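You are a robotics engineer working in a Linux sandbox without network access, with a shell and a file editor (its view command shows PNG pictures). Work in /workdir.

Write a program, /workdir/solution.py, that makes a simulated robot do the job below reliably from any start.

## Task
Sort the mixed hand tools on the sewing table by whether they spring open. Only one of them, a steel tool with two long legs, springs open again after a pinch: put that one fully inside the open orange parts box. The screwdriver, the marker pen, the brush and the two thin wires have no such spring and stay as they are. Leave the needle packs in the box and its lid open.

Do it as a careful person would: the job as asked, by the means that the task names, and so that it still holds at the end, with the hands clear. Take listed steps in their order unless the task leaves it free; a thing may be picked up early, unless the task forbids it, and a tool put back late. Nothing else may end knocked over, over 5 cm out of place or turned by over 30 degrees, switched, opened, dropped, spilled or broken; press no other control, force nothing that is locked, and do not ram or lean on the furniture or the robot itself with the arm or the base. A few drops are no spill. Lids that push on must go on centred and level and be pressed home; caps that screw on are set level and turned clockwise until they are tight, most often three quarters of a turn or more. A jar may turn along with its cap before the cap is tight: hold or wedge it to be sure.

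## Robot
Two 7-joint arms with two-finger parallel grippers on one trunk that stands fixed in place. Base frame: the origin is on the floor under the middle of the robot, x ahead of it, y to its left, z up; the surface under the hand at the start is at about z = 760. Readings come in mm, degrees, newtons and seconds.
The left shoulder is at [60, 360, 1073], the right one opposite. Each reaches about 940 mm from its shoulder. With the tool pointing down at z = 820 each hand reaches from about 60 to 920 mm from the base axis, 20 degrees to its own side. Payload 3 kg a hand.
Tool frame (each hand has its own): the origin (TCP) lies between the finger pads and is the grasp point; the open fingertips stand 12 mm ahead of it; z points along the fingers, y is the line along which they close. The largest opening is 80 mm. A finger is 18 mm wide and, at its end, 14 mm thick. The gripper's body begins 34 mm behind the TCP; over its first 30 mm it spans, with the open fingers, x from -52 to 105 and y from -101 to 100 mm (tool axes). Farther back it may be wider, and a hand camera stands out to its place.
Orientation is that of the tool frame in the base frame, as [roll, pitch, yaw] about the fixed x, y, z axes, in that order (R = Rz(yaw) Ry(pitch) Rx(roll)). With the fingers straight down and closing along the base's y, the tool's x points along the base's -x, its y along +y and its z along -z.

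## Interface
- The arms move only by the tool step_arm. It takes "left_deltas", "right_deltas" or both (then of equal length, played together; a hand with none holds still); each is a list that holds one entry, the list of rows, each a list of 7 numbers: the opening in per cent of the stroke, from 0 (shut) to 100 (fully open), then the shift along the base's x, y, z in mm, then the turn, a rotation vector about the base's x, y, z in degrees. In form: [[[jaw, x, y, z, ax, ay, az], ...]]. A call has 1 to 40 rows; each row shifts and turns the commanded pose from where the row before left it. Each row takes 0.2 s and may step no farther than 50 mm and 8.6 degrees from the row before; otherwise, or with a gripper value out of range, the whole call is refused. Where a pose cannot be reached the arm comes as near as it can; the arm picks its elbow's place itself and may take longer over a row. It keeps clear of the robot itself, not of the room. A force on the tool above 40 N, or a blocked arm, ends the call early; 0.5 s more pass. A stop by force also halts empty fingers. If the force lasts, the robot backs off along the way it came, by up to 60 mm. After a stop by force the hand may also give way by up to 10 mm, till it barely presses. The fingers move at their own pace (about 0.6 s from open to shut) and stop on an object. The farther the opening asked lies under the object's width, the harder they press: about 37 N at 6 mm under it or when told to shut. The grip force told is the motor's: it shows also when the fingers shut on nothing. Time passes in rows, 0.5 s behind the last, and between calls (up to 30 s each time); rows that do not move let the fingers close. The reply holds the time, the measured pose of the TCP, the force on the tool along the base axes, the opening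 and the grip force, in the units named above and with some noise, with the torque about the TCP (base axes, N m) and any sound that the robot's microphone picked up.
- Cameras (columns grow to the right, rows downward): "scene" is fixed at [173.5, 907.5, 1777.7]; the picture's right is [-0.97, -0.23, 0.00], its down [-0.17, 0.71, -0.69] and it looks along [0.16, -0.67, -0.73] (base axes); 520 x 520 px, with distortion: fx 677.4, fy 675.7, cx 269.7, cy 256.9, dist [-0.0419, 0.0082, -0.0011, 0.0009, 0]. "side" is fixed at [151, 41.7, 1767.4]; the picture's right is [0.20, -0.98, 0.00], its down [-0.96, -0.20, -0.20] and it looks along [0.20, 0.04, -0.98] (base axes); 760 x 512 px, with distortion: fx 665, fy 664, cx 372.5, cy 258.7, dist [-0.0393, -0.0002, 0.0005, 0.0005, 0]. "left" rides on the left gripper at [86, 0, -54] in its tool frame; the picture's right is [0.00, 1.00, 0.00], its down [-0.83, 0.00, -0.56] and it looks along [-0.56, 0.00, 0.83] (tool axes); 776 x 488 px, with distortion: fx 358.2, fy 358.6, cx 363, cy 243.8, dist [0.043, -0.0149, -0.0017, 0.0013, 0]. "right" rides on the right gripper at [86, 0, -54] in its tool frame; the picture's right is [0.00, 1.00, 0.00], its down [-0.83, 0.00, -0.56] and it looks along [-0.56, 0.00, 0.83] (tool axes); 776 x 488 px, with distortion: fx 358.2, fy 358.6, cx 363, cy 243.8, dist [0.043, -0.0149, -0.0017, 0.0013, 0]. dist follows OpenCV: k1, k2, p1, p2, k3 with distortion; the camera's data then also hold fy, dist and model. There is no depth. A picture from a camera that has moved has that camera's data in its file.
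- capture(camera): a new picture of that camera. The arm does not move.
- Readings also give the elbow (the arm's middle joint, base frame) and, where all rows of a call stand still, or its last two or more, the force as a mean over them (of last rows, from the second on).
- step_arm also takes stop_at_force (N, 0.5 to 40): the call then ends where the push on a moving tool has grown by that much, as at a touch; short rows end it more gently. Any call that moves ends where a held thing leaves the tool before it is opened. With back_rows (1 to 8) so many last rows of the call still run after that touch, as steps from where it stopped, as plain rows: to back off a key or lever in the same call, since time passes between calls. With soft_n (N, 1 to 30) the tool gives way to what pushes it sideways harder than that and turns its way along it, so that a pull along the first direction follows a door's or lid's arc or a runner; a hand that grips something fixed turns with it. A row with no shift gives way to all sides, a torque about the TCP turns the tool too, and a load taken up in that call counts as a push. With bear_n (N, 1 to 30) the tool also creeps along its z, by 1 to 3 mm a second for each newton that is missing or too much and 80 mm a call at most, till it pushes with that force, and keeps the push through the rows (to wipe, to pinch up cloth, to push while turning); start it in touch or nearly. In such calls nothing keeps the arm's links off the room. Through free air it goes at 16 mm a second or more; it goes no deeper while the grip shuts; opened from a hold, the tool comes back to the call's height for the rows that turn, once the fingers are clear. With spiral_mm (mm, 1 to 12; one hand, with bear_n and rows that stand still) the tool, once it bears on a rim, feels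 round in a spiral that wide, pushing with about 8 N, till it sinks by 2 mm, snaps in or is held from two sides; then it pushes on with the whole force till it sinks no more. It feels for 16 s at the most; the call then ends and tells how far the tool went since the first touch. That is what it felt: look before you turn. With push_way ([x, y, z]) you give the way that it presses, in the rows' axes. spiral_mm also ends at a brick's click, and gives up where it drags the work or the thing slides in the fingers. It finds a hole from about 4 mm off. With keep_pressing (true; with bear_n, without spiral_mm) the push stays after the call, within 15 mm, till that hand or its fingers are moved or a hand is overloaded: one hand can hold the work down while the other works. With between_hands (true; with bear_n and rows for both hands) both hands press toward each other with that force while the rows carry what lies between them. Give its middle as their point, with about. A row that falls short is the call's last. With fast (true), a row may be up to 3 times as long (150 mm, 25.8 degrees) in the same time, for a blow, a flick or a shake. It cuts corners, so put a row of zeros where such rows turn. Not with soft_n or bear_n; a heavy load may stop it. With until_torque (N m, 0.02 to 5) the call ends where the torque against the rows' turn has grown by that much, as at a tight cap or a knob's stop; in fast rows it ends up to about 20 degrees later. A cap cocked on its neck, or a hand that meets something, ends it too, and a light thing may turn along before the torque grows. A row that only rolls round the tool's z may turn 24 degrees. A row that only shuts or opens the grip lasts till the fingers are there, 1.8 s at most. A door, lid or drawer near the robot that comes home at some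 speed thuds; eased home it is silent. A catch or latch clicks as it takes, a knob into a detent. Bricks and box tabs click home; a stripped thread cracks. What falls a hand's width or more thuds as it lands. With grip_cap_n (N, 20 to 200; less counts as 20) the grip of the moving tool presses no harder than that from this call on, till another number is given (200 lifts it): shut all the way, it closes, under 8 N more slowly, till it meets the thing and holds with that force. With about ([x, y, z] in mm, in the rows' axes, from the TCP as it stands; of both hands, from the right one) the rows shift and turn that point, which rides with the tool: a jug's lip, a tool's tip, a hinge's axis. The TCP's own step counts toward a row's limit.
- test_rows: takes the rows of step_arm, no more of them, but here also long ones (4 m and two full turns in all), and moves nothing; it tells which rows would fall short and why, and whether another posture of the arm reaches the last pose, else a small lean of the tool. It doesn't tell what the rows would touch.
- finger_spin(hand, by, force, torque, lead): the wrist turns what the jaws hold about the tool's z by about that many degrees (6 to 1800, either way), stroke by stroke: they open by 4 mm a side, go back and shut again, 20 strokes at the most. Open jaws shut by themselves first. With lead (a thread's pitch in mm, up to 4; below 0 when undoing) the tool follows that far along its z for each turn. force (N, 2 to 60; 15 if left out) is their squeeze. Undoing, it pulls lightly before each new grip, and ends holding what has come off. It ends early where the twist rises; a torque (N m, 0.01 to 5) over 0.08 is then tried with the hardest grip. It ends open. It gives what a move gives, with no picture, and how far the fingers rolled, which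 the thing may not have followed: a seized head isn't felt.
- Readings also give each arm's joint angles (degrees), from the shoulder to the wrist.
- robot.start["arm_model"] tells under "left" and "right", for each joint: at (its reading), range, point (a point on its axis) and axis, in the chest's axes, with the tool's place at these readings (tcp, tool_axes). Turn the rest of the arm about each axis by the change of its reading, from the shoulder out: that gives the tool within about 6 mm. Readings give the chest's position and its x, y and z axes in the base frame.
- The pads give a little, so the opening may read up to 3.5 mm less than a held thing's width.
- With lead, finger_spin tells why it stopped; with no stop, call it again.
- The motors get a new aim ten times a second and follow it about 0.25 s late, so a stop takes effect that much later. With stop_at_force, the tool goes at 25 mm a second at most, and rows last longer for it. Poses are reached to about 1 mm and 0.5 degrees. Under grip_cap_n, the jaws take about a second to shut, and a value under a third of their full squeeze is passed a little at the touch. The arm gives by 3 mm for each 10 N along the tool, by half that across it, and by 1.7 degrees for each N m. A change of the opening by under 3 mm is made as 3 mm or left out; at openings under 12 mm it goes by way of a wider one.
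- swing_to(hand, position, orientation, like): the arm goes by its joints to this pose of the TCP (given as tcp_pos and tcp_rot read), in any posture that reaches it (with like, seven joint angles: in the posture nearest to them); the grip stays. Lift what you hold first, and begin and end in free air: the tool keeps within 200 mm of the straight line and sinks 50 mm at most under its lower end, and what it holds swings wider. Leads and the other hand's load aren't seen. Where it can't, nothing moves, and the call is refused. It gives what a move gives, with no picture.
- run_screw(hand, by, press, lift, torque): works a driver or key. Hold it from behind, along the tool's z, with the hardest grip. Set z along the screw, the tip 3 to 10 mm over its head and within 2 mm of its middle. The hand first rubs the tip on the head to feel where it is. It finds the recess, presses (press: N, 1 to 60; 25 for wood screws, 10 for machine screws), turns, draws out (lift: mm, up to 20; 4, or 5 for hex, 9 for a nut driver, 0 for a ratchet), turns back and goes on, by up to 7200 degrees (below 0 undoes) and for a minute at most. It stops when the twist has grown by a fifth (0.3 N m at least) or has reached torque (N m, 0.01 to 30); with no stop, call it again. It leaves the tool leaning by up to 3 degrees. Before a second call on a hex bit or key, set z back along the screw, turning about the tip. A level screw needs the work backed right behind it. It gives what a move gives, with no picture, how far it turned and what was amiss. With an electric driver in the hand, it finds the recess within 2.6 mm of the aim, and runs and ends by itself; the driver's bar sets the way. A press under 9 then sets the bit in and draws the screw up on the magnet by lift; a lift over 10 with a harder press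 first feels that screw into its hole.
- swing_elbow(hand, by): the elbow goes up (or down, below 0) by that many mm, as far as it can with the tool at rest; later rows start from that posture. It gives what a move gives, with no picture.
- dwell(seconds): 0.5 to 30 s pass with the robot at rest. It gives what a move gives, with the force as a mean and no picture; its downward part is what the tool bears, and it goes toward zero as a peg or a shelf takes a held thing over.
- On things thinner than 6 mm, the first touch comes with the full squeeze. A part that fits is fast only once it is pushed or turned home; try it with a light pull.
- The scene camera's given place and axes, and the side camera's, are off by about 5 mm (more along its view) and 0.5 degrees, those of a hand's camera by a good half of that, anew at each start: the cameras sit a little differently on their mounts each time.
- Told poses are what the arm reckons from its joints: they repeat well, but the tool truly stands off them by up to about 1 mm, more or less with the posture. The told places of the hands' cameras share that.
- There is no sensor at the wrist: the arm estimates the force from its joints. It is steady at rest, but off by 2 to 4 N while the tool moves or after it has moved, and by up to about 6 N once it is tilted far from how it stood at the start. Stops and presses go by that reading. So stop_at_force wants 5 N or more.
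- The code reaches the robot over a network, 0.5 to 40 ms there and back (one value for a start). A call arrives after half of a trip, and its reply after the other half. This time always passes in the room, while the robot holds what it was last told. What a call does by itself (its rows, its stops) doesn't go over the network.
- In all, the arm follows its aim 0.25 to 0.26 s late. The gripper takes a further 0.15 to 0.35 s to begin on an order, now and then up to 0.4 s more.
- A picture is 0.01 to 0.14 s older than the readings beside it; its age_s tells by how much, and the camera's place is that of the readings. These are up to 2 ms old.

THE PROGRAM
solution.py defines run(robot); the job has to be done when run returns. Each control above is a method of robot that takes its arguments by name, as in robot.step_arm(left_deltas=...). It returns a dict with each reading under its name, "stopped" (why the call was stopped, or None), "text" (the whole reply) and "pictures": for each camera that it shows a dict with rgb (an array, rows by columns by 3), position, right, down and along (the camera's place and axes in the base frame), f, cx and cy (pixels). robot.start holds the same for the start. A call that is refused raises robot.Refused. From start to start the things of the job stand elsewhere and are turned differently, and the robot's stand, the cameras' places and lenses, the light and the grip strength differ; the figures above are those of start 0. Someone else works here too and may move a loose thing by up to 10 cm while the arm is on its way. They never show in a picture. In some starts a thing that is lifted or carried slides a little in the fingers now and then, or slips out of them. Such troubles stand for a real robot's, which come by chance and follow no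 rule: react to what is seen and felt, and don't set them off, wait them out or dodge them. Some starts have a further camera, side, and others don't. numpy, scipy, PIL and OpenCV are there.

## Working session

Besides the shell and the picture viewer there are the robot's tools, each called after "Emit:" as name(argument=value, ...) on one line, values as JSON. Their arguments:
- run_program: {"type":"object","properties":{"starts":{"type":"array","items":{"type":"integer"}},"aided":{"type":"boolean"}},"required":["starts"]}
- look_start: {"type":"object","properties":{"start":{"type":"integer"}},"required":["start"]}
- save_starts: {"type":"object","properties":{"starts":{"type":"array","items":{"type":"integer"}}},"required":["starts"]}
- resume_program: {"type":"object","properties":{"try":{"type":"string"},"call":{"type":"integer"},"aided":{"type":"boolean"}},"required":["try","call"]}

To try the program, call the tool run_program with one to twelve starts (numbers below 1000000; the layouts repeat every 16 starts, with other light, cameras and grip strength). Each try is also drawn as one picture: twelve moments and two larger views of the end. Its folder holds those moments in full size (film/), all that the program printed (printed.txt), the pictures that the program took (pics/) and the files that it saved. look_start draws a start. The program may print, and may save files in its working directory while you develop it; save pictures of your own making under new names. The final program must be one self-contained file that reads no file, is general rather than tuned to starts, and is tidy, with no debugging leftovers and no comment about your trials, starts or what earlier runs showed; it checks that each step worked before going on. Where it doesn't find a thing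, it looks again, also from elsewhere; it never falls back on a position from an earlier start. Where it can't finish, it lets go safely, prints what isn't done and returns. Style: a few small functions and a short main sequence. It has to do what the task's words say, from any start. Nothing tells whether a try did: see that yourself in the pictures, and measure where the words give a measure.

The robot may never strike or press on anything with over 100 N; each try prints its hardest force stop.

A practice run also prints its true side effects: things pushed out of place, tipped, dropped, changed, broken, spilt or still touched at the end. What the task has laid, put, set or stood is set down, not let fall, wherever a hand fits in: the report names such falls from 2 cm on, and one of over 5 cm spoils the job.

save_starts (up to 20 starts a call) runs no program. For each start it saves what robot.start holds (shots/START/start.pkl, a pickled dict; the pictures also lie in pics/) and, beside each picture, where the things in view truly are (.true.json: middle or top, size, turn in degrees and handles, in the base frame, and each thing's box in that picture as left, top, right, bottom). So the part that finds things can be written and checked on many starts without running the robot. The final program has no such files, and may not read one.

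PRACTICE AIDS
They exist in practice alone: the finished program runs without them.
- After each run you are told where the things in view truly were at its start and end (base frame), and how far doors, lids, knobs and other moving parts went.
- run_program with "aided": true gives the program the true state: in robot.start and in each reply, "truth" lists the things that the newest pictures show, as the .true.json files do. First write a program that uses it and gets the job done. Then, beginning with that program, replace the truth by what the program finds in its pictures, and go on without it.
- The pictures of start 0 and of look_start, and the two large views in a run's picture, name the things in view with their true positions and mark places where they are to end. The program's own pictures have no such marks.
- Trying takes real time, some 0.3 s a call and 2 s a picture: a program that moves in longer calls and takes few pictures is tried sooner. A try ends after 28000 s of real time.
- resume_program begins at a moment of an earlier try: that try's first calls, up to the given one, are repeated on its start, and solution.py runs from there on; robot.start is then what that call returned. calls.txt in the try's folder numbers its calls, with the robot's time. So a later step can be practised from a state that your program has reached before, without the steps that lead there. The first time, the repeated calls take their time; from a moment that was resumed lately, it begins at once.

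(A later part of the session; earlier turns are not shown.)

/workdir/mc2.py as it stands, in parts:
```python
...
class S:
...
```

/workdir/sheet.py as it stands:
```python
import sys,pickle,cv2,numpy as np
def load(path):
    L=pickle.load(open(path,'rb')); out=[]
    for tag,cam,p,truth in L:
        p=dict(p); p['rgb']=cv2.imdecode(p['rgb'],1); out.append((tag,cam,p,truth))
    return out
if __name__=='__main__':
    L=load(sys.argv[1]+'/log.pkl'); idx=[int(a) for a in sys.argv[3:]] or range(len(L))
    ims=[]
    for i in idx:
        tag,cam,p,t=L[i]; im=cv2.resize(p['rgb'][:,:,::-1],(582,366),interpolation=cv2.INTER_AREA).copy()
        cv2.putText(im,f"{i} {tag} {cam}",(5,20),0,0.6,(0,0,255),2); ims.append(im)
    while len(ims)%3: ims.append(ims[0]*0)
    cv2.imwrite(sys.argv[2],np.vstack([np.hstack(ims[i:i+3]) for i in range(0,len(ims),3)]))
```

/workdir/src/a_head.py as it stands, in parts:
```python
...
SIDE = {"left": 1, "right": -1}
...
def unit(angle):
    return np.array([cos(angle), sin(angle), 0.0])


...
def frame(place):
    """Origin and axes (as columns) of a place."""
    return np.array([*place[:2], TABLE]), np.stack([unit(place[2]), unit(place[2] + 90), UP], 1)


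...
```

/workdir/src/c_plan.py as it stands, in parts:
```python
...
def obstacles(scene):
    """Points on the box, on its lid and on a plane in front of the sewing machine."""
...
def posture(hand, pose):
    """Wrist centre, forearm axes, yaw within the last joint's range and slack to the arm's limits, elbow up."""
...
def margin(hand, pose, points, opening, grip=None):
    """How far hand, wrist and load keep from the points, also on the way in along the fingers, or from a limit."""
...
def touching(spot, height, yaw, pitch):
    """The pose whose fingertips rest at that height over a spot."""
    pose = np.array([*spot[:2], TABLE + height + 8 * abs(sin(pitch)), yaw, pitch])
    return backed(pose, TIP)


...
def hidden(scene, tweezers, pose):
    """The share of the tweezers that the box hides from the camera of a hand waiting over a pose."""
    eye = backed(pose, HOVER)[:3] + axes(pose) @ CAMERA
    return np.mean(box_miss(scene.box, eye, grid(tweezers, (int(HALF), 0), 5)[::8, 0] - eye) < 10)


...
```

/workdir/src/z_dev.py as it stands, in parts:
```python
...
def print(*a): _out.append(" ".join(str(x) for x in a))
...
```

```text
truly, at the end (base frame, mm): tweezers middle [561.0, 81.0, 775.0], turned 14.0 degrees; parts box middle [563.0, 78.0, 796.0], turned -123.0 degrees; parts box lid middle [650.0, 22.0, 901.0], turned to 115.0 degrees (shut 0.0, open 115.0); lamp head middle [852.0, -72.0, 1086.0], turned to 0.0 degrees (shut -50.0, open 50.0); tweezers arm middle [560.0, 75.0, 775.0], turned to -0.0 degrees (shut 0.0, open 4.0); needle pack middle [563.0, 78.0, 767.0], turned -111.0 degrees; needle pack middle [587.0, 122.0, 767.0], turned -119.0 degrees; needle pack middle [539.0, 34.0, 767.0], turned -103.0 degrees; collar middle [833.0, 31.0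, 802.0], its own corners [[818.0, 57.0, 761.0], [801.0, -14.0, 771.0], [868.0, -16.0, 826.0], [888.0, 75.0, 763.0]], 67% lying open; left needle tension knob middle [858.0, -149.0, 937.0], turned to 0.0 degrees (shut -120.0, open 120.0); needle bar middle [891.0, -66.0, 876.0], slid to 0.0 (shut 0.0, open 20.0); right needle tension knob middle [858.0, -181.0, 937.0], turned to 0.0 degrees (shut -120.0, open 120.0); foot pressure screw middle [958.0, -60.0, 1006.0], turned to 0.0 degrees (shut -180.0, open 180.0); threading wire middle [631.0, -202.0, 762.0], turned -90.0 degrees; marker pen middle [500.0, -200.0, 769.0], turned -90.0 degrees; cloth trimming middle [822.0, -118.0, 766.0]
truly, parts that move: parts box lid turns from 0 (shut) to 115 (open) degrees: 115 at the start, 115 to 115 on the way, 115 at the end; lower looper tension knob turns from -120 (shut) to 120 (open) degrees: 0 at the start, 0 to 0 on the way, 0 at the end; upper looper tension knob turns from -120 (shut) to 120 (open) degrees: 0 at the start, 0 to 0 on the way, 0 at the end; right needle tension knob turns from -120 (shut) to 120 (open) degrees: 0 at the start, 0 to 0 on the way, 0 at the end; left needle tension knob turns from -120 (shut) to 120 (open) degrees: 0 at the start, 0 to 0 on the way, 0 at the end; tweezers arm turns from 0 (shut) to 4 (open) degrees: -0 at the start, -0 to 4.3 on the way, -0 at the end; needle bar slides from 0 (shut) to 20 (open) mm: 0 at the start, 0 to 0 on the way, 0 at the end; lamp head turns from -50 (shut) to 50 (open) degrees: 0 at the start, 0 to 0 on the way, 0 at the end

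start 53: the program ran to its end; ended at 89 s after 36 calls; force stops 0; side effects: none; picture: runs/013_start53/film.png
truly, at the start (base frame, mm): tweezers middle [660.0, -88.0, 764.0], turned 170.0 degrees; parts box middle [554.0, 210.0, 796.0], turned 68.0 degrees; parts box lid middle [457.0, 248.0, 901.0], turned to 115.0 degrees (shut 0.0, open 115.0); lamp head middle [852.0, -72.0, 1086.0], turned to 0.0 degrees (shut -50.0, open 50.0); marker pen middle [500.0, -200.0, 769.0], turned -90.0 degrees; needle pack middle [569.0, 258.0, 767.0], turned 88.0 degrees; threading wire middle [631.0, -202.0, 762.0], turned -90.0 degrees; needle pack middle [554.0, 210.0, 767.0], turned 80.0 degrees; right needle tension knob middle [858.0, -181.0, 937.0], turned to 0.0 degrees (shut -120.0, open 120.0); upper looper tension knob middle [858.0, -213.0, 937.0], turned to 0.0 degrees (shut -120.0, open 120.0); left needle tension knob middle [858.0, -149.0, 937.0], turned to 0.0 degrees (shut -120.0, open 120.0); lower looper tension knob middle [858.0, -245.0, 937.0], turned to 0.0 degrees (shut -120.0, open 120.0); lint brush middle [630.0, -317.0, 763.0], turned -20.0 degrees; tweezers arm middle [663.0, -82.0, 764.0], turned to -0.0 degrees (shut 0.0, open 4.0); needle pack middle [539.0, 162.0, 767.0], turned 72.0 degrees; machine thread middle [908.0, -335.0, 1065.0]
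truly, at the end (base frame, mm): tweezers middle [549.0, 210.0, 775.0], turned 23.0 degrees; parts box middle [554.0, 210.0, 796.0], turned 68.0 degrees; parts box lid middle [457.0, 248.0, 901.0], turned to 115.0 degrees (shut 0.0, open 115.0); tweezers arm middle [549.0, 203.0, 775.0], turned to -0.0 degrees (shut 0.0, open 4.0); needle pack middle [554.0, 210.0, 767.0], turned 80.0 degrees; needle pack middle [569.0, 258.0, 767.0], turned 88.0 degrees; needle pack middle [539.0, 162.0, 767.0], turned 72.0 degrees; lamp head middle [852.0, -72.0, 1086.0], turned to 0.0 degrees (shut -50.0, open 50.0); collar middle [833.0, 31.0, 802.0], its own corners [[818.0, 57.0, 761.0], [801.0, -14.0, 771.0], [868.0, -16.0, 826.0], [888.0, 74.0, 763.0]], 67% lying open; shirt front piece middle [865.0, 230.0, 763.0], its own corners [[741.0, 349.0, 763.0], [775.0, 117.0, 763.0], [1031.0, 167.0, 761.0], [927.0, 322.0, 765.0]], 100% lying open
truly, parts that move: parts box lid turns from 0 (shut) to 115 (open) degrees: 115 at the start, 115 to 115 on the way, 115 at the end; lamp head turns from -50 (shut) to 50 (open) degrees: 0 at the start, 0 to 0 on the way, 0 at the end; right needle tension knob turns from -120 (shut) to 120 (open) degrees: 0 at the start, 0 to 0 on the way, 0 at the end; upper looper tension knob turns from -120 (shut) to 120 (open) degrees: 0 at the start, 0 to 0 on the way, 0 at the end; left needle tension knob turns from -120 (shut) to 120 (open) degrees: 0 at the start, 0 to 0 on the way, 0 at the end; lower looper tension knob turns from -120 (shut) to 120 (open) degrees: 0 at the start, 0 to 0 on the way, 0 at the end; tweezers arm turns from 0 (shut) to 4 (open) degrees: -0 at the start, -0 to 4.4 on the way, -0 at the end; needle bar slides from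 0 (shut) to 20 (open) mm: 0 at the start, 0 to 0 on the way, 0 at the end

start 54: the program ran to its end; ended at 45 s after 24 calls; force stops 0; side effects: none; picture: runs/013_start54/film.png
truly, at the start (base frame, mm): tweezers middle [572.0, 17.0, 764.0], turned -28.0 degrees; parts box middle [498.0, 198.0, 796.0], turned -2.0 degrees; parts box lid middle [502.0, 302.0, 901.0], turned to 115.0 degrees (shut 0.0, open 115.0); lamp head middle [802.0, -22.0, 1086.0], turned to 0.0 degrees (shut -50.0, open 50.0); left needle tension knob middle [808.0, -99.0, 937.0], turned to 0.0 degrees (shut -120.0, open 120.0); right needle tension knob middle [808.0, -131.0, 937.0], turned to 0.0 degrees (shut -120.0, open 120.0); upper looper tension knob middle [808.0, -163.0, 937.0], turned to 0.0 degrees (shut -120.0, open 120.0); lower looper tension knob middle [808.0, -195.0, 937.0], turned to 0.0 degrees (shut -120.0, open 120.0); needle pack middle [448.0, 197.0, 767.0], turned 2.0 degrees; lamp neck middle [897.0, -132.0, 1052.0], turned to 0.0 degrees (shut -25.0, open 70.0); needle pack middle [498.0, 198.0, 767.0], turned 10.0 degrees; machine thread middle [858.0, -285.0, 1065.0]; needle pack middle [548.0, 199.0, 767.0], turned 18.0 degrees; needle magnet middle [854.0, -265.0, 988.0], turned -70.0 degrees; machine thread middle [892.0, -257.0, 1065.0]; foot pressure screw middle [908.0, -10.0, 1006.0], turned to 0.0 degrees (shut -180.0, open 180.0)
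truly, at the end (base frame, mm): tweezers middle [501.0, 196.0, 775.0], turned -44.0 degrees; parts box middle [498.0, 198.0, 796.0], turned -2.0 degrees; parts box lid middle [502.0, 302.0, 901.0], turned to 115.0 degrees (shut 0.0, open 115.0); tweezers arm middle [496.0, 193.0, 775.0], turned to -0.0 degrees (shut 0.0, open 4.0); needle pack middle [498.0, 198.0, 767.0], turned 10.0 degrees; needle pack middle [548.0, 199.0, 767.0], turned 18.0 degrees; needle pack middle [448.0, 197.0, 767.0], turned 2.0 degrees; collar middle [783.0, 81.0, 802.0], its own corners [[768.0, 107.0, 761.0], [751.0, 36.0, 771.0], [818.0, 34.0, 826.0], [838.0, 124.0, 763.0]], 67% lying open; needle bar middle [841.0, -16.0, 876.0], slid to 0.0 (shut 0.0, open 20.0); left needle tension knob middle [808.0, -99.0, 937.0], turned to 0.0 degrees (shut -120.0, open 120.0); shirt front piece middle [815.0, 280.0, 763.0], its own corners [[691.0, 399.0, 763.0], [725.0, 167.0, 763.0], [981.0, 217.0, 761.0], [877.0, 372.0, 765.0]], 100% lying open
truly, parts that move: parts box lid turns from 0 (shut) to 115 (open) degrees: 115 at the start, 115 to 115 on the way, 115 at the end; lamp head turns from -50 (shut) to 50 (open) degrees: 0 at the start, 0 to 0 on the way, 0 at the end; left needle tension knob turns from -120 (shut) to 120 (open) degrees: 0 at the start, 0 to 0 on the way, 0 at the end; right needle tension knob turns from -120 (shut) to 120 (open) degrees: 0 at the start, 0 to 0 on the way, 0 at the end; upper looper tension knob turns from -120 (shut) to 120 (open) degrees: 0 at the start, 0 to 0 on the way, 0 at the end; lower looper tension knob turns from -120 (shut) to 120 (open) degrees: 0 at the start, 0 to 0 on the way, 0 at the end; lamp neck turns from -25 (shut) to 70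 (open) degrees: 0 at the start, 0 to 0 on the way, 0 at the end; foot pressure screw turns from -180 (shut) to 180 (open) degrees: 0 at the start, 0 to 0 on the way, 0 at the end

start 55: the program ran to its end; ended at 3 s after 4 calls; force stops 0; side effects: none; picture: runs/013_start55/film.png
truly, at the start (base frame, mm): tweezers middle [586.0, -101.0, 764.0], turned 175.0 degrees; parts box middle [533.0, 58.0, 796.0], turned -114.0 degrees; parts box lid middle [628.0, 15.0, 901.0], turned to 115.0 degrees (shut 0.0, open 115.0); lamp head middle [852.0, -122.0, 1086.0], turned to 0.0 degrees (shut -50.0, open 50.0); needle pack middle [550.0, 105.0, 767.0], turned -110.0 degrees; right needle tension knob middle [858.0, -231.0, 937.0], turned to 0.0 degrees (shut -120.0, open 120.0); left needle tension knob middle [858.0, -199.0, 937.0], turned to 0.0 degrees (shut -120.0, open 120.0); upper looper tension knob middle [858.0, -263.0, 937.0], turned to 0.0 degrees (shut -120.0, open 120.0); lower looper tension knob middle [858.0, -295.0, 937.0], turned to 0.0 degrees (shut -120.0, open 120.0); needle pack middle [533.0, 58.0, 767.0], turned -102.0 degrees; marker pen middle [500.0, -250.0, 769.0], turned -90.0 degrees; threading wire middle [631.0, -252.0, 762.0], turned -90.0 degrees; needle pack middle [516.0, 11.0, 767.0], turned -94.0 degrees; tweezers arm middle [589.0, -96.0, 764.0], turned to -0.0 degrees (shut 0.0, open 4.0); machine thread middle [908.0, -385.0, 1065.0]; needle magnet middle [904.0, -365.0, 988.0], turned -70.0 degrees
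truly, at the end (base frame, mm): tweezers middle [586.0, -101.0, 764.0], turned 175.0 degrees; parts box middle [533.0, 58.0, 796.0], turned -114.0 degrees; lamp head middle [852.0, -122.0, 1086.0], turned to 0.0 degrees (shut -50.0, open 50.0); parts box lid middle [628.0, 15.0, 901.0], turned to 115.0 degrees (shut 0.0, open 115.0); left needle tension knob middle [858.0, -199.0, 937.0], turned to 0.0 degrees (shut -120.0, open 120.0); right needle tension knob middle [858.0, -231.0, 937.0], turned to 0.0 degrees (shut -120.0, open 120.0); upper looper tension knob middle [858.0, -263.0, 937.0], turned to 0.0 degrees (shut -120.0, open 120.0); tweezers arm middle [589.0, -96.0, 764.0], turned to -0.0 degrees (shut 0.0, open 4.0); marker pen middle [500.0, -250.0, 769.0], turned -90.0 degrees; needle pack middle [550.0, 105.0, 767.0], turned -110.0 degrees; lower looper tension knob middle [858.0, -295.0, 937.0], turned to 0.0 degrees (shut -120.0, open 120.0); threading wire middle [631.0, -252.0, 762.0], turned -90.0 degrees; needle pack middle [533.0, 58.0, 767.0], turned -102.0 degrees; needle pack middle [516.0, 11.0, 767.0], turned -94.0 degrees
truly, parts that move: parts box lid turns from 0 (shut) to 115 (open) degrees: 115 at the start, 115 to 115 on the way, 115 at the end; lamp head turns from -50 (shut) to 50 (open) degrees: 0 at the start, 0 to 0 on the way, 0 at the end; right needle tension knob turns from -120 (shut) to 120 (open) degrees: 0 at the start, 0 to 0 on the way, 0 at the end; left needle tension knob turns from -120 (shut) to 120 (open) degrees: 0 at the start, 0 to 0 on the way, 0 at the end; upper looper tension knob turns from -120 (shut) to 120 (open) degrees: 0 at the start, 0 to 0 on the way, 0 at the end; lower looper tension knob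 turns from -120 (shut) to 120 (open) degrees: 0 at the start, 0 to 0 on the way, 0 at the end; tweezers arm turns from 0 (shut) to 4 (open) degrees: -0 at the start, -0 to -0 on the way, -0 at the end

start 56: the program ran to its end; ended at 82 s after 36 calls; force stops 0; side effects: none; picture: runs/013_start56/film.png
truly, at the start (base frame, mm): tweezers middle [465.0, -199.0, 764.0], turned -82.0 degrees; parts box middle [548.0, 50.0, 796.0], turned -102.0 degrees; parts box lid middle [650.0, 28.0, 901.0], turned to 115.0 degrees (shut 0.0, open 115.0); needle pack middle [555.0, 99.0, 767.0], turned -98.0 degrees; marker pen middle [500.0, -250.0, 769.0], turned -90.0 degrees; needle pack middle [548.0, 50.0, 767.0], turned -90.0 degrees; lamp head middle [852.0, -122.0, 1086.0], turned to 0.0 degrees (shut -50.0, open 50.0); tweezers arm middle [459.0, -197.0, 764.0], turned to -0.0 degrees (shut 0.0, open 4.0); threading wire middle [631.0, -252.0, 762.0], turned -90.0 degrees; lint brush middle [630.0, -367.0, 763.0], turned -20.0 degrees; lower looper tension knob middle [858.0, -295.0, 937.0], turned to 0.0 degrees (shut -120.0, open 120.0); upper looper tension knob middle [858.0, -263.0, 937.0], turned to 0.0 degrees (shut -120.0, open 120.0); right needle tension knob middle [858.0, -231.0, 937.0], turned to 0.0 degrees (shut -120.0, open 120.0); shirt front piece middle [865.0, 180.0, 763.0], its own corners [[741.0, 299.0, 763.0], [775.0, 67.0, 763.0], [1031.0, 117.0, 761.0], [927.0, 272.0, 765.0]], 100% lying open; machine thread middle [908.0, -385.0, 1065.0]; cross screwdriver middle [580.0, -500.0, 775.0], turned -90.0 degrees
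truly, at the end (base frame, mm): tweezers middle [541.0, 46.0, 775.0], turned -145.0 degrees; parts box middle [548.0, 50.0, 796.0], turned -102.0 degrees; parts box lid middle [650.0, 28.0, 901.0], turned to 115.0 degrees (shut 0.0, open 115.0); tweezers arm middle [539.0, 52.0, 775.0], turned to -0.0 degrees (shut 0.0, open 4.0); needle pack middle [548.0, 50.0, 767.0], turned -90.0 degrees; needle pack middle [555.0, 99.0, 767.0], turned -98.0 degrees; needle pack middle [541.0, 0.0, 767.0], turned -82.0 degrees; lamp head middle [852.0, -122.0, 1086.0], turned to 0.0 degrees (shut -50.0, open 50.0); collar middle [833.0, -19.0, 802.0], its own corners [[818.0, 7.0, 761.0], [801.0, -64.0, 771.0], [868.0, -66.0, 826.0], [888.0, 24.0, 763.0]], 67% lying open; left needle tension knob middle [858.0, -199.0, 937.0], turned to 0.0 degrees (shut -120.0, open 120.0); needle bar middle [891.0, -116.0, 876.0], slid to 0.0 (shut 0.0, open 20.0); foot pressure screw middle [958.0, -110.0, 1006.0], turned to 0.0 degrees (shut -180.0, open 180.0); right needle tension knob middle [858.0, -231.0, 937.0], turned to 0.0 degrees (shut -120.0, open 120.0); marker pen middle [500.0, -250.0, 769.0], turned -90.0 degrees; threading wire middle [631.0, -252.0, 762.0], turned -90.0 degrees; cross screwdriver middle [580.0, -500.0, 775.0], turned -90.0 degrees
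truly, parts that move: parts box lid turns from 0 (shut) to 115 (open) degrees: 115 at the start, 115 to 115 on the way, 115 at the end; lamp head turns from -50 (shut) to 50 (open) degrees: 0 at the start, 0 to 0 on the way, 0 at the end; tweezers arm turns from 0 (shut) to 4 (open) degrees: -0 at the start, -0 to 4.4 on the way, -0 at the end; lower looper tension knob turns from -120 (shut) to 120 (open) degrees: 0 at the start, 0 to 0 on the way, 0 at the end; upper looper tension knob turns from -120 (shut) to 120 (open) degrees: 0 at the start, 0 to 0 on the way, 0 at the end; right needle tension knob turns from -120 (shut) to 120 (open) degrees: 0 at the start, 0 to 0 on the way, 0 at the end; left needle tension knob turns from -120 (shut) to 120 (open) degrees: 0 at the start, 0 to 0 on the way, 0 at the end; lamp neck turns from -25 (shut) to 70 (open) degrees: 0 at the start, 0 to 0 on the way, 0 at the end

start 57: the program ran to its end; ended at 90 s after 36 calls; force stops 0; side effects: none; picture: runs/013_start57/film.png
truly, at the start (base frame, mm): tweezers middle [589.0, -157.0, 764.0], turned 176.0 degrees; parts box middle [438.0, 96.0, 796.0], turned 92.0 degrees; parts box lid middle [334.0, 93.0, 901.0], turned to 115.0 degrees (shut 0.0, open 115.0); machine thread middle [858.0, -335.0, 1065.0]; lower looper tension knob middle [808.0, -245.0, 937.0], turned to 0.0 degrees (shut -120.0, open 120.0); needle magnet middle [854.0, -315.0, 988.0], turned -70.0 degrees; upper looper tension knob middle [808.0, -213.0, 937.0], turned to 0.0 degrees (shut -120.0, open 120.0); machine thread middle [892.0, -307.0, 1065.0]; lint brush middle [580.0, -317.0, 763.0], turned -20.0 degrees; right needle tension knob middle [808.0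, -181.0, 937.0], turned to 0.0 degrees (shut -120.0, open 120.0); needle pack middle [433.0, 146.0, 767.0], turned 112.0 degrees; cross screwdriver middle [530.0, -450.0, 775.0], turned -90.0 degrees; needle pack middle [438.0, 96.0, 767.0], turned 104.0 degrees; left needle tension knob middle [808.0, -149.0, 937.0], turned to 0.0 degrees (shut -120.0, open 120.0); threading wire middle [581.0, -202.0, 762.0], turned -90.0 degrees; lamp head middle [802.0, -72.0, 1086.0], turned to 0.0 degrees (shut -50.0, open 50.0)
truly, at the end (base frame, mm): tweezers middle [440.0, 95.0, 775.0], turned 52.0 degrees; parts box middle [438.0, 96.0, 796.0], turned 92.0 degrees; parts box lid middle [334.0, 93.0, 901.0], turned to 115.0 degrees (shut 0.0, open 115.0); tweezers arm middle [443.0, 90.0, 775.0], turned to -0.0 degrees (shut 0.0, open 4.0); needle pack middle [438.0, 96.0, 767.0], turned 104.0 degrees; needle pack middle [443.0, 46.0, 767.0], turned 96.0 degrees; needle pack middle [433.0, 146.0, 767.0], turned 112.0 degrees; lamp head middle [802.0, -72.0, 1086.0], turned to 0.0 degrees (shut -50.0, open 50.0); marker pen middle [450.0, -200.0, 769.0], turned -90.0 degrees; collar middle [783.0, 31.0, 802.0], its own corners [[768.0, 57.0, 761.0], [751.0, -14.0, 771.0], [818.0, -16.0, 826.0], [838.0, 75.0, 763.0]], 67% lying open; cross screwdriver middle [530.0, -450.0, 775.0], turned -90.0 degrees; left needle tension knob middle [808.0, -149.0, 937.0], turned to 0.0 degrees (shut -120.0, open 120.0); threading wire middle [581.0, -202.0, 762.0], turned -90.0 degrees
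truly, parts that move: parts box lid turns from 0 (shut) to 115 (open) degrees: 115 at the start, 115 to 115 on the way, 115 at the end; lower looper tension knob turns from -120 (shut) to 120 (open) degrees: 0 at the start, 0 to 0 on the way, 0 at the end; upper looper tension knob turns from -120 (shut) to 120 (open) degrees: 0 at the start, 0 to 0 on the way, 0 at the end; right needle tension knob turns from -120 (shut) to 120 (open) degrees: 0 at the start, 0 to 0 on the way, 0 at the end; left needle tension knob turns from -120 (shut) to 120 (open) degrees: 0 at the start, 0 to 0 on the way, 0 at the end; lamp head turns from -50 (shut) to 50 (open) degrees: 0 at the start, 0 to 0 on the way, 0 at the end; plus key slides from 0 (shut) to 2 (open) mm: -0 at the start, -0 to -0 on the way, -0 at the end; lamp neck turns from -25 (shut) to 70 (open) degrees: 0 at the start, 0 to 0 on the way, 0 at the end

start 58: the program ran to its end; ended at 51 s after 24 calls; force stops 0; side effects: none; picture: runs/013_start58/film.png
truly, at the start (base frame, mm): tweezers middle [409.0, -80.0, 764.0], turned -86.0 degrees; parts box middle [446.0, 153.0, 796.0], turned -111.0 degrees; lamp head middle [802.0, -72.0, 1086.0], turned to 0.0 degrees (shut -50.0, open 50.0); right needle tension knob middle [808.0, -181.0, 937.0], turned to 0.0 degrees (shut -120.0, open 120.0); left needle tension knob middle [808.0, -149.0, 937.0], turned to 0.0 degrees (shut -120.0, open 120.0); upper looper tension knob middle [808.0, -213.0, 937.0], turned to 0.0 degrees (shut -120.0, open 120.0); parts box lid middle [543.0, 115.0, 901.0], turned to 115.0 degrees (shut 0.0, open 115.0); lower looper tension knob middle [808.0, -245.0, 937.0], turned to 0.0 degrees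 (shut -120.0, open 120.0); lamp neck middle [897.0, -182.0, 1052.0], turned to 0.0 degrees (shut -25.0, open 70.0); machine thread middle [858.0, -335.0, 1065.0]; needle magnet middle [854.0, -315.0, 988.0], turned -70.0 degrees; machine thread middle [892.0, -307.0, 1065.0]; machine thread middle [930.0, -247.0, 1075.0]; oil plug middle [924.0, -155.0, 996.0], turned -90.0 degrees; foot pressure screw middle [908.0, -60.0, 1006.0], turned to 0.0 degrees (shut -180.0, open 180.0); machine thread middle [951.0, -202.0, 1075.0]
truly, at the end (base frame, mm): tweezers middle [442.0, 146.0, 775.0], turned -155.0 degrees; parts box middle [446.0, 153.0, 796.0], turned -111.0 degrees; parts box lid middle [543.0, 115.0, 901.0], turned to 115.0 degrees (shut 0.0, open 115.0); tweezers arm middle [441.0, 152.0, 775.0], turned to -0.0 degrees (shut 0.0, open 4.0); needle pack middle [446.0, 153.0, 767.0], turned -99.0 degrees; needle pack middle [461.0, 201.0, 767.0], turned -107.0 degrees; needle pack middle [431.0, 105.0, 767.0], turned -91.0 degrees; lamp head middle [802.0, -72.0, 1086.0], turned to 0.0 degrees (shut -50.0, open 50.0); collar middle [783.0, 31.0, 802.0], its own corners [[768.0, 57.0, 761.0], [751.0, -14.0, 771.0], [818.0, -16.0, 826.0], [838.0, 75.0, 763.0]], 67% lying open; cross screwdriver middle [530.0, -450.0, 775.0], turned -90.0 degrees
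truly, parts that move: lamp head turns from -50 (shut) to 50 (open) degrees: 0 at the start, 0 to 0 on the way, 0 at the end; right needle tension knob turns from -120 (shut) to 120 (open) degrees: 0 at the start, 0 to 0 on the way, 0 at the end; left needle tension knob turns from -120 (shut) to 120 (open) degrees: 0 at the start, 0 to 0 on the way, 0 at the end; upper looper tension knob turns from -120 (shut) to 120 (open) degrees: 0 at the start, 0 to 0 on the way, 0 at the end; parts box lid turns from 0 (shut) to 115 (open) degrees: 115 at the start, 115 to 115 on the way, 115 at the end; lower looper tension knob turns from -120 (shut) to 120 (open) degrees: 0 at the start, 0 to 0 on the way, 0 at the end; lamp neck turns from -25 (shut) to 70 (open) degrees: 0 at the start, 0 to 0 on the way, 0 at the end; foot pressure screw turns from -180 (shut) to 180 (open) degrees: 0 at the start, 0 to 0 on the way, 0 at the end

start 59: the program ran to its end; ended at 86 s after 37 calls; force stops 1, the hardest at 40 N; side effects: none; picture: runs/013_start59/film.png
truly, at the start (base frame, mm): tweezers middle [416.0, -7.0, 764.0], turned 139.0 degrees; parts box middle [460.0, 277.0, 796.0], turned -160.0 degrees; parts box lid middle [497.0, 179.0, 901.0], turned to 115.0 degrees (shut 0.0, open 115.0); tweezers arm middle [421.0, -4.0, 764.0], turned to -0.0 degrees (shut 0.0, open 4.0); left needle tension knob middle [808.0, -99.0, 937.0], turned to 0.0 degrees (shut -120.0, open 120.0); needle pack middle [460.0, 277.0, 767.0], turned -148.0 degrees; marker pen middle [450.0, -150.0, 769.0], turned -90.0 degrees; needle pack middle [506.0, 298.0, 767.0], turned -156.0 degrees; right needle tension knob middle [808.0, -131.0, 937.0], turned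 to 0.0 degrees (shut -120.0, open 120.0); needle pack middle [415.0, 256.0, 767.0], turned -140.0 degrees; upper looper tension knob middle [808.0, -163.0, 937.0], turned to 0.0 degrees (shut -120.0, open 120.0); threading wire middle [581.0, -152.0, 762.0], turned -90.0 degrees; lower looper tension knob middle [808.0, -195.0, 937.0], turned to 0.0 degrees (shut -120.0, open 120.0); lamp neck middle [897.0, -132.0, 1052.0], turned to 0.0 degrees (shut -25.0, open 70.0); needle bar middle [841.0, -16.0, 876.0], slid to 0.0 (shut 0.0, open 20.0); foot pressure screw middle [908.0, -10.0, 1006.0], turned to 0.0 degrees (shut -180.0, open 180.0)
truly, at the end (base frame, mm): tweezers middle [462.0, 286.0, 773.0], turned -21.0 degrees; parts box middle [460.0, 277.0, 796.0], turned -160.0 degrees; parts box lid middle [497.0, 179.0, 901.0], turned to 115.0 degrees (shut 0.0, open 115.0); tweezers arm middle [460.0, 287.0, 779.0], turned to -0.0 degrees (shut 0.0, open 4.0); needle pack middle [460.0, 277.0, 767.0], turned -148.0 degrees; needle pack middle [506.0, 298.0, 767.0], turned -156.0 degrees; needle pack middle [415.0, 256.0, 767.0], turned -140.0 degrees
truly, parts that move: parts box lid turns from 0 (shut) to 115 (open) degrees: 115 at the start, 115 to 115 on the way, 115 at the end; tweezers arm turns from 0 (shut) to 4 (open) degrees: -0 at the start, -0 to 4.3 on the way, -0 at the end; left needle tension knob turns from -120 (shut) to 120 (open) degrees: 0 at the start, 0 to 0 on the way, 0 at the end; right needle tension knob turns from -120 (shut) to 120 (open) degrees: 0 at the start, 0 to 0 on the way, 0 at the end; upper looper tension knob turns from -120 (shut) to 120 (open) degrees: 0 at the start, 0 to 0 on the way, 0 at the end; lower looper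 tension knob turns from -120 (shut) to 120 (open) degrees: 0 at the start, 0 to 0 on the way, 0 at the end; lamp neck turns from -25 (shut) to 70 (open) degrees: 0 at the start, 0 to 0 on the way, 0 at the end; needle bar slides from 0 (shut) to 20 (open) mm: 0 at the start, 0 to 0 on the way, 0 at the end

start 60: the program ran to its end; ended at 77 s after 36 calls; force stops 0; side effects: none; picture: runs/013_start60/film.png
truly, at the start (base frame, mm): tweezers middle [628.0, -51.0, 764.0], turned -93.0 degrees; parts box middle [550.0, 174.0, 796.0], turned 3.0 degrees; parts box lid middle [545.0, 278.0, 901.0], turned to 115.0 degrees (shut 0.0, open 115.0); lamp head middle [802.0, -22.0, 1086.0], turned to 0.0 degrees (shut -50.0, open 50.0); right needle tension knob middle [808.0, -131.0, 937.0], turned to 0.0 degrees (shut -120.0, open 120.0); upper looper tension knob middle [808.0, -163.0, 937.0], turned to 0.0 degrees (shut -120.0, open 120.0); left needle tension knob middle [808.0, -99.0, 937.0], turned to 0.0 degrees (shut -120.0, open 120.0); lower looper tension knob middle [808.0, -195.0, 937.0], turned to 0.0 degrees (shut -120.0, open 120.0); threading wire middle [581.0, -152.0, 762.0], turned -90.0 degrees; marker pen middle [450.0, -150.0, 769.0], turned -90.0 degrees; tweezers arm middle [623.0, -48.0, 764.0], turned to -0.0 degrees (shut 0.0, open 4.0); elastic roll middle [688.0, -176.0, 766.0], turned -90.0 degrees; lint brush middle [580.0, -267.0, 763.0], turned -20.0 degrees; needle magnet middle [854.0, -265.0, 988.0], turned -70.0 degrees; looper cover middle [817.0, -133.0, 845.0], turned to -0.0 degrees (shut 0.0, open 80.0); needle bar middle [841.0, -16.0, 876.0], slid to 0.0 (shut 0.0, open 20.0)
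truly, at the end (base frame, mm): tweezers middle [552.0, 180.0, 775.0], turned -42.0 degrees; parts box middle [550.0, 174.0, 796.0], turned 3.0 degrees; parts box lid middle [545.0, 278.0, 901.0], turned to 115.0 degrees (shut 0.0, open 115.0); lamp head middle [802.0, -22.0, 1086.0], turned to 0.0 degrees (shut -50.0, open 50.0); tweezers arm middle [547.0, 177.0, 775.0], turned to -0.0 degrees (shut 0.0, open 4.0); needle pack middle [550.0, 174.0, 767.0], turned 15.0 degrees; needle pack middle [600.0, 180.0, 767.0], turned 23.0 degrees; needle pack middle [500.0, 168.0, 767.0], turned 7.0 degrees; collar middle [783.0, 81.0, 802.0], its own corners [[768.0, 107.0, 761.0], [751.0, 36.0, 771.0], [818.0, 34.0, 826.0], [838.0, 125.0, 763.0]], 67% lying open; needle bar middle [841.0, -16.0, 876.0], slid to 0.0 (shut 0.0, open 20.0); left needle tension knob middle [808.0, -99.0, 937.0], turned to 0.0 degrees (shut -120.0, open 120.0); foot pressure screw middle [908.0, -10.0, 1006.0], turned to 0.0 degrees (shut -180.0, open 180.0); shirt front piece middle [815.0, 280.0, 763.0], its own corners [[691.0, 399.0, 763.0], [725.0, 168.0, 763.0], [981.0, 218.0, 761.0], [877.0, 372.0, 765.0]], 100% lying open; right needle tension knob middle [808.0, -131.0, 937.0], turned to 0.0 degrees (shut -120.0, open 120.0); upper looper tension knob middle [808.0, -163.0, 937.0], turned to 0.0 degrees (shut -120.0, open 120.0); presser foot middle [899.0, -16.0, 847.0], slid to -0.0 (shut 0.0, open 8.0)
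truly, parts that move: parts box lid turns from 0 (shut) to 115 (open) degrees: 115 at the start, 115 to 115 on the way, 115 at the end; lamp head turns from -50 (shut) to 50 (open) degrees: 0 at the start, 0 to 0 on the way, 0 at the end; right needle tension knob turns from -120 (shut) to 120 (open) degrees: 0 at the start, 0 to 0 on the way, 0 at the end; upper looper tension knob turns from -120 (shut) to 120 (open) degrees: 0 at the start, 0 to 0 on the way, 0 at the end; left needle tension knob turns from -120 (shut) to 120 (open) degrees: 0 at the start, 0 to 0 on the way, 0 at the end; lower looper tension knob turns from -120 (shut) to 120 (open) degrees: 0 at the start, 0 to 0 on the way, 0 at the end; tweezers arm turns from 0 (shut) to 4 (open) degrees: -0 at the start, -0 to 4.4 on the way, -0 at the end; looper cover turns from 0 (shut) to 80 (open) degrees: -0 at the start, -0 to -0 on the way, -0 at the end
```

```bash
cd /workdir && cat > br.py <<'EOF'
import sys,re
for d in sys.argv[1:]:
    print('==',d); out=[]
    for l in open(d+'/out.txt'):
        l=re.sub(r'\s+',' ',l.strip()); l=re.sub(r'(\d{2,})\.\d*',r'\1',l); l=re.sub(r'(\d)\.0?(?!\d)',r'\1',l).replace(',','').replace('[ ','[').replace(' ]',']')
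        if l.startswith(('find_edge','deliver','cpu')) or 'on_table left' in l: continue
        if l.startswith('box_mismatch') and float(l.split()[1])<0.02: continue
        l=re.sub(r' call \d+','',l); l=re.sub(r' box \[.*','',l); l=l.replace('best_bar ','').replace(' None','')
        if l.startswith('come_over'): l='over '+('ok' if l.startswith('come_over [') and l.count('[')==2 else 'NO')
        if l.startswith(('touch_down','pinch','set_down','slide')): l=re.sub(r'\[(\S+) (\S+) (\S+) .*\]',r'z\3',l)
        out.append(('\n' if l.startswith(('PIC','choose','STOP')) else ' | ')+l.replace('PIC ',''))
    print(''.join(out).strip())
EOF
python br.py runs/013_start55 runs/013_start59 runs/013_start49 runs/013_start51 runs/013_start52; cat runs/013_start55/printed.txt
```

```text
== runs/013_start55
5 on_table right TRUE [586 -101 764] 175 0 | find_box [530 55 245] | (67 [583 -93 176]) | Not done: no hand fits in at the tweezers
== runs/013_start59
5 on_table right TRUE [416 -7 764] 139 0 | find_box [458 277 200] | (59 [419 -7.3 140])
choose s25 m59 left [445 -28 773 320 14] o34 (98 14)
6 come_over left TRUE [416 -7 764] 139 0 | (66 [419 -4.5 140]) | (44 [419 -4.5 140]) | over ok
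7 touch_down left TRUE [469 -53 764] 143 1 | (51 [443 -23 150]) | (45 [460 -38 145]) | touch_down False z817 w 33
9 on_table right TRUE [475 -59 764] 143 0 | find_box [457 277 200] | (76 [474 -58 144])
choose s25 m72 left [501 -77 773 324 14] o34 (98 14)
10 come_over left TRUE [475 -59 764] 143 0 | (69 [478 -56 144]) | (44 [477 -56 144]) | over ok
11 touch_down left TRUE [475 -59 764] 143 0 | (69 [477 -56 144]) | (46 [480 -55 144]) | touch_down True z773 w 33
STOP 26 left stopped in row 1 (left hand): the force on the tool passed its limit at 40 N (the readings are from after the stop); the commanded pose is now the measured one [503 -75 773] [-179 -13 144] F [0.2 0.2 0.9] J [29 45 16 96 -12 53 15] w 5.7 | pinch True z812 w 2.2
12 deliver left TRUE [461 278 894] -27 14 | set_down True z801 w 14
13 seen_in_box left TRUE [462 286 773] -21 90 | (24 [459 286 338]) | seen_in_box True | Done: the tweezers lie in the box.
== runs/013_start49
5 on_table right TRUE [672 -110 764] -4 0 | find_box [521 75 274] | (66 [667 -110 176])
choose s16 m30 right [697 -112 772 341 0] o41 (98 0)
6 come_over right TRUE [672 -110 764] -4 0 | (66 [668 -113 174]) | (47 [670 -113 174]) | over ok
7 touch_down right TRUE [672 -110 764] -4 0 | (66 [670 -112 172]) | (44 [671 -114 176]) | touch_down True z772 w 41 | pinch True z811 w 4.5
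8 deliver right TRUE [518 73 885] -134 38 | set_down True z802 w 14
9 seen_in_box left TRUE [528 67 773] -121 90 | (22 [528 67 418]) | seen_in_box True | Done: the tweezers lie in the box.
== runs/013_start51
5 on_table right TRUE [425 -23 764] -171 0 | find_box [480 203 255] | (62 [424 -16 8])
choose s19 m29 left [392 -22 773 218 14] o48 (98 14)
6 come_over left TRUE [425 -23 764] -171 0 | (63 [418 -14 10]) | (44 [420 -17 9]) | over ok
7 touch_down left TRUE [485 -40 764] -180 0 | (38 [438 -28 -3]) | (30 [462 -33 -3]) | touch_down False z817 w 47
9 on_table right TRUE [500 -44 764] -179 0 | find_box [480 202 255] | (77 [497 -37 0])
choose s20 m23 left [464 -37 773 195 14] o41 (98 14)
10 come_over left TRUE [500 -44 764] -179 0 | (68 [498 -36 2]) | (43 [498 -37 2]) | over ok
11 touch_down left TRUE [500 -44 764] -179 0 | (67 [501 -34 2]) | (45 [500 -37 1]) | touch_down True z774 w 41 | pinch True z813 w 4.2
12 deliver left TRUE [480 203 894] -152 14 | set_down True z802 w 14
13 seen_in_box left TRUE [480 199 775] -148 0 | (24 [479 199 393]) | seen_in_box True | Done: the tweezers lie in the box.
== runs/013_start52
5 on_table right TRUE [535 -83 764] 4 0 | find_box [563 75 237] | (68 [533 -85 4])
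choose s23 m26 left [512 -85 782 244 25] o0 [-45 0 0]
6 come_over left TRUE [535 -83 764] 4 0 | (76 [531 -80 4]) | (47 [532 -82 4]) | over ok
7 touch_down left TRUE [535 -83 764] 4 0 | (69 [532 -82 4]) | (48 [533 -81 4]) | touch_down True z783 w 0 | slide z782 w 0
9 on_table right TRUE [499 -84 764] 3 0 | find_box [563 75 237] | (67 [497 -86 0])
choose s14 m20 left [475 -86 780 45 0] o0 [-0 -45 0]
10 come_over left TRUE [499 -84 764] 3 0 | (72 [493 -86 4]) | (50 [497 -89 4]) | over ok
11 touch_down left TRUE [499 -84 764] 3 0 | (48 [497 -87 6]) | (32 [497 -89 6]) | touch_down True z780 w 0 | slide z780 w 0
13 on_table right TRUE [499 -118 764] 6 0 | find_box [563 75 237] | (63 [499 -117 8])
choose s17 m28 left [467 -122 773 188 14] o34 (98 14)
14 come_over left TRUE [499 -118 764] 6 0 | (66 [499 -116 6]) | (43 [499 -118 6]) | over ok
15 touch_down left TRUE [499 -118 764] 6 0 | (66 [498 -116 6]) | (36 [499 -119 6]) | touch_down True z774 w 33 | pinch True z813 w 2.2
16 deliver left TRUE [561 76 891] 10 20 | set_down True z802 w 14
17 seen_in_box left TRUE [561 81 775] 14 0 | (22 [559 75 375]) | seen_in_box True | Done: the tweezers lie in the box.
```

```bash
cd /workdir && cat > t7.py <<'EOF'
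from mc2 import *
sc=S((583,-93,176),(530,55,245),50,-100); pts=obstacles(sc); tw=sc.tweezers; origin,turn=frame(tw); R=[]
for hand, offset, skew, pitch in product(SIDE, (0,-22,22,-42,42,-54,54), range(0, 360, 15), (0,-10,-15,-20, 15, 25, 35,45)):
    spot = origin + offset * turn[:, 0] - 7 * np.sign(pitch) * unit(tw[2] + skew)
    pose = touching(spot, 8, tw[2] + skew, pitch)
    R.append((margin(hand,pose,pts,0),hand,offset,skew,pitch,round(posture(hand,pose)[3]),round(hidden(sc,tw,pose),1),pose))
R.sort(key=lambda r:-r[0])
for r in R[:22]: print(f"{r[0]:.0f}",*r[1:])
EOF
python t7.py; python sheet.py runs/013_start55 v/a.png 0 4 5
```

```text
14 right -54 75 45 42 0.0 [636. -98. 782. 251.  45.]
13 right -42 90 45 55 0.0 [625. -97. 782. 266.  45.]
12 left 54 75 45 46 0.0 [529. -91. 782. 251.  45.]
12 right -54 90 45 56 0.0 [637. -98. 782. 266.  45.]
11 right -42 75 45 42 0.0 [624. -97. 782. 251.  45.]
11 left 54 75 35 69 0.0 [529. -89. 782. 251.  35.]
10 right -54 285 -20 44 0.0 [636. -94. 782. 461. -20.]
10 left 54 60 45 78 0.0 [528. -90. 782. 236.  45.]
10 right -54 90 35 44 0.0 [637. -97. 782. 266.  35.]
8 right -42 285 -20 43 0.0 [624. -93. 782. 461. -20.]
8 left 54 90 45 17 0.0 [529. -91. 782. 266.  45.]
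8 right 54 90 45 51 0.0 [529. -91. 782. 266.  45.]
8 left 42 90 45 9 0.0 [541. -92. 782. 266.  45.]
8 right 42 90 45 51 0.0 [541. -92. 782. 266.  45.]
7 right -42 300 -20 53 0.0 [624. -93. 782. 476. -20.]
6 left 54 90 25 75 0.3 [529. -87. 782. 266.  25.]
6 right 54 90 25 26 0.3 [529. -87. 782. 266.  25.]
6 left 54 90 35 46 0.0 [529. -89. 782. 266.  35.]
6 right 54 90 35 37 0.0 [529. -89. 782. 266.  35.]
6 left 42 75 45 39 0.0 [541. -91. 782. 251.  45.]
6 left 54 75 25 80 0.3 [530. -87. 782. 251.  25.]
6 right 54 75 25 15 0.3 [530. -87. 782. 251.  25.]
```

View /workdir/v/a.png

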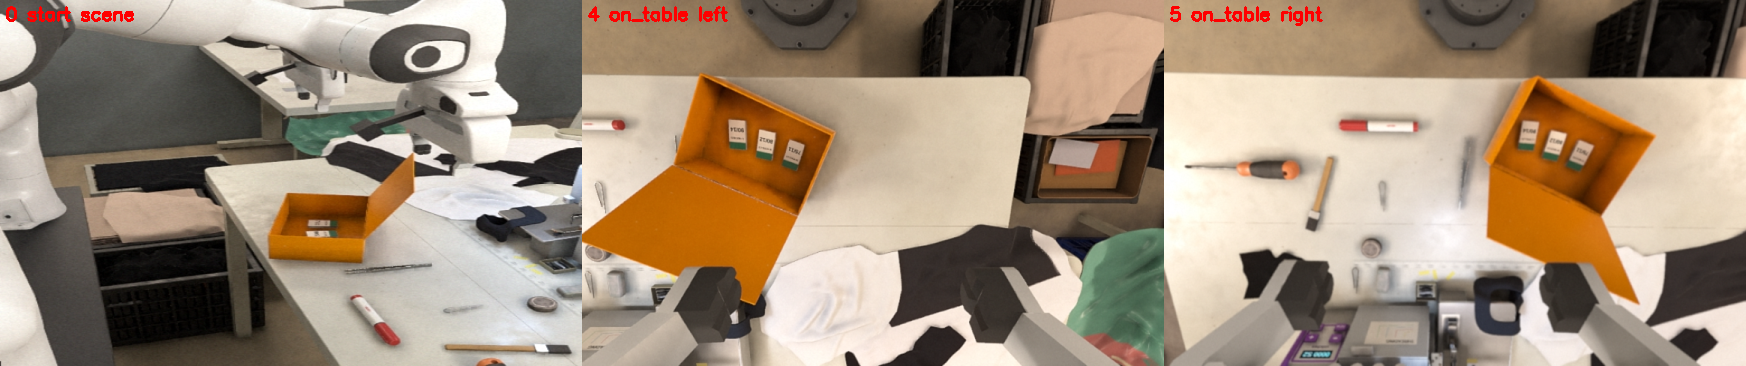

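```bash
cd /workdir && grep -h "PIC.* deliver" runs/01[23]*/out.txt | awk '{print $12}' | tr '\n' ' '; echo; python - <<'EOF'
import pickle,glob,numpy as np
for d in sorted(glob.glob('runs/013*')):
    M=pickle.load(open(d+'/moves.pkl','rb'))
    for i,(n,k,r) in enumerate(M):
        h='left' if 'left_deltas' in k else 'right'
        if 'stop_at_force' in k and k[h+'_deltas'][0][0][0]>0 and i+3<len(M):
            print(d[-2:],' | '.join(f"z{M[j][2][h+'_tcp_pos'][2]:.1f} F{M[j][2][h+'_ft_force'][2]:.0f} w{M[j][2][h+'_grip_width']:.1f} {'S' if M[j][2]['stopped'] else ''}" for j in range(i,i+4)),'pitch',round(r[h+'_tcp_rot'][1]))
EOF
```

```text
14 14 38 14 20 16 7 14 6 13 14 7 
48 z773.9 F2 w25.9 S | z774.8 F1 w25.9  | z774.7 F1 w1.9  | z813.5 F0 w1.9  pitch -14
49 z772.4 F4 w41.0  | z772.4 F4 w40.9  | z772.7 F3 w4.5  | z811.0 F-1 w4.5  pitch 0
51 z774.2 F0 w41.0 S | z775.4 F0 w41.0  | z775.4 F0 w4.2  | z813.5 F-1 w4.2  pitch -14
52 z774.5 F1 w33.6 S | z775.5 F-0 w33.8  | z775.4 F-0 w2.1  | z813.8 F-1 w2.2  pitch -14
53 z774.4 F0 w33.6 S | z775.5 F-0 w33.6  | z775.5 F-0 w4.5  | z814.3 F0 w4.5  pitch -14
54 z772.6 F5 w33.5  | z772.6 F5 w33.5  | z772.6 F4 w4.6  | z811.7 F-1 w4.6  pitch -7
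56 z773.8 F1 w34.3 S | z775.0 F1 w34.3  | z774.9 F1 w4.4  | z813.3 F1 w4.4  pitch -14
57 z773.6 F2 w34.2 S | z775.2 F2 w34.2  | z775.1 F2 w4.0  | z813.8 F1 w4.3  pitch -14
58 z774.0 F5 w26.4  | z774.0 F4 w26.4  | z774.0 F3 w4.7  | z811.3 F1 w4.7  pitch -14
59 z773.9 F5 w33.8  | z773.9 F4 w34.0  | z773.9 F1 w5.7 S | z812.5 F-1 w2.2  pitch -14
60 z774.3 F1 w34.6 S | z775.4 F-0 w34.6  | z775.4 F-0 w4.6  | z814.6 F0 w4.6  pitch -7
```

```bash
cd /workdir && python - <<'EOF'
import pickle,glob,numpy as np
for d in sorted(glob.glob('runs/00[678]*')):
    try: M=pickle.load(open(d+'/moves.pkl','rb'))
    except Exception: continue
    for i,(n,k,r) in enumerate(M):
        h='left' if 'left_deltas' in k else 'right'
        if 'stop_at_force' in k and k[h+'_deltas'][0][0][0]>0 and i+2<len(M):
            print(d[-2:],' | '.join(f"z{M[j][2][h+'_tcp_pos'][2]:.1f} F{M[j][2][h+'_ft_force'][2]:.0f} w{M[j][2][h+'_grip_width']:.1f} {'S' if M[j][2]['stopped'] else ''}" for j in range(i,i+3)),'p',round(r[h+'_tcp_rot'][1]))
EOF
```

```text
33 z772.2 F3 w21.6  | z772.2 F1 w3.6 S | z811.8 F-1 w3.6  p 0
46 z772.1 F5 w35.6  | z771.8 F5 w4.5  | z809.0 F-0 w4.5  p 0
46 z772.3 F4 w22.0  | z772.7 F0 w14.8 S | z812.2 F-0 w2.8  p 0
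```

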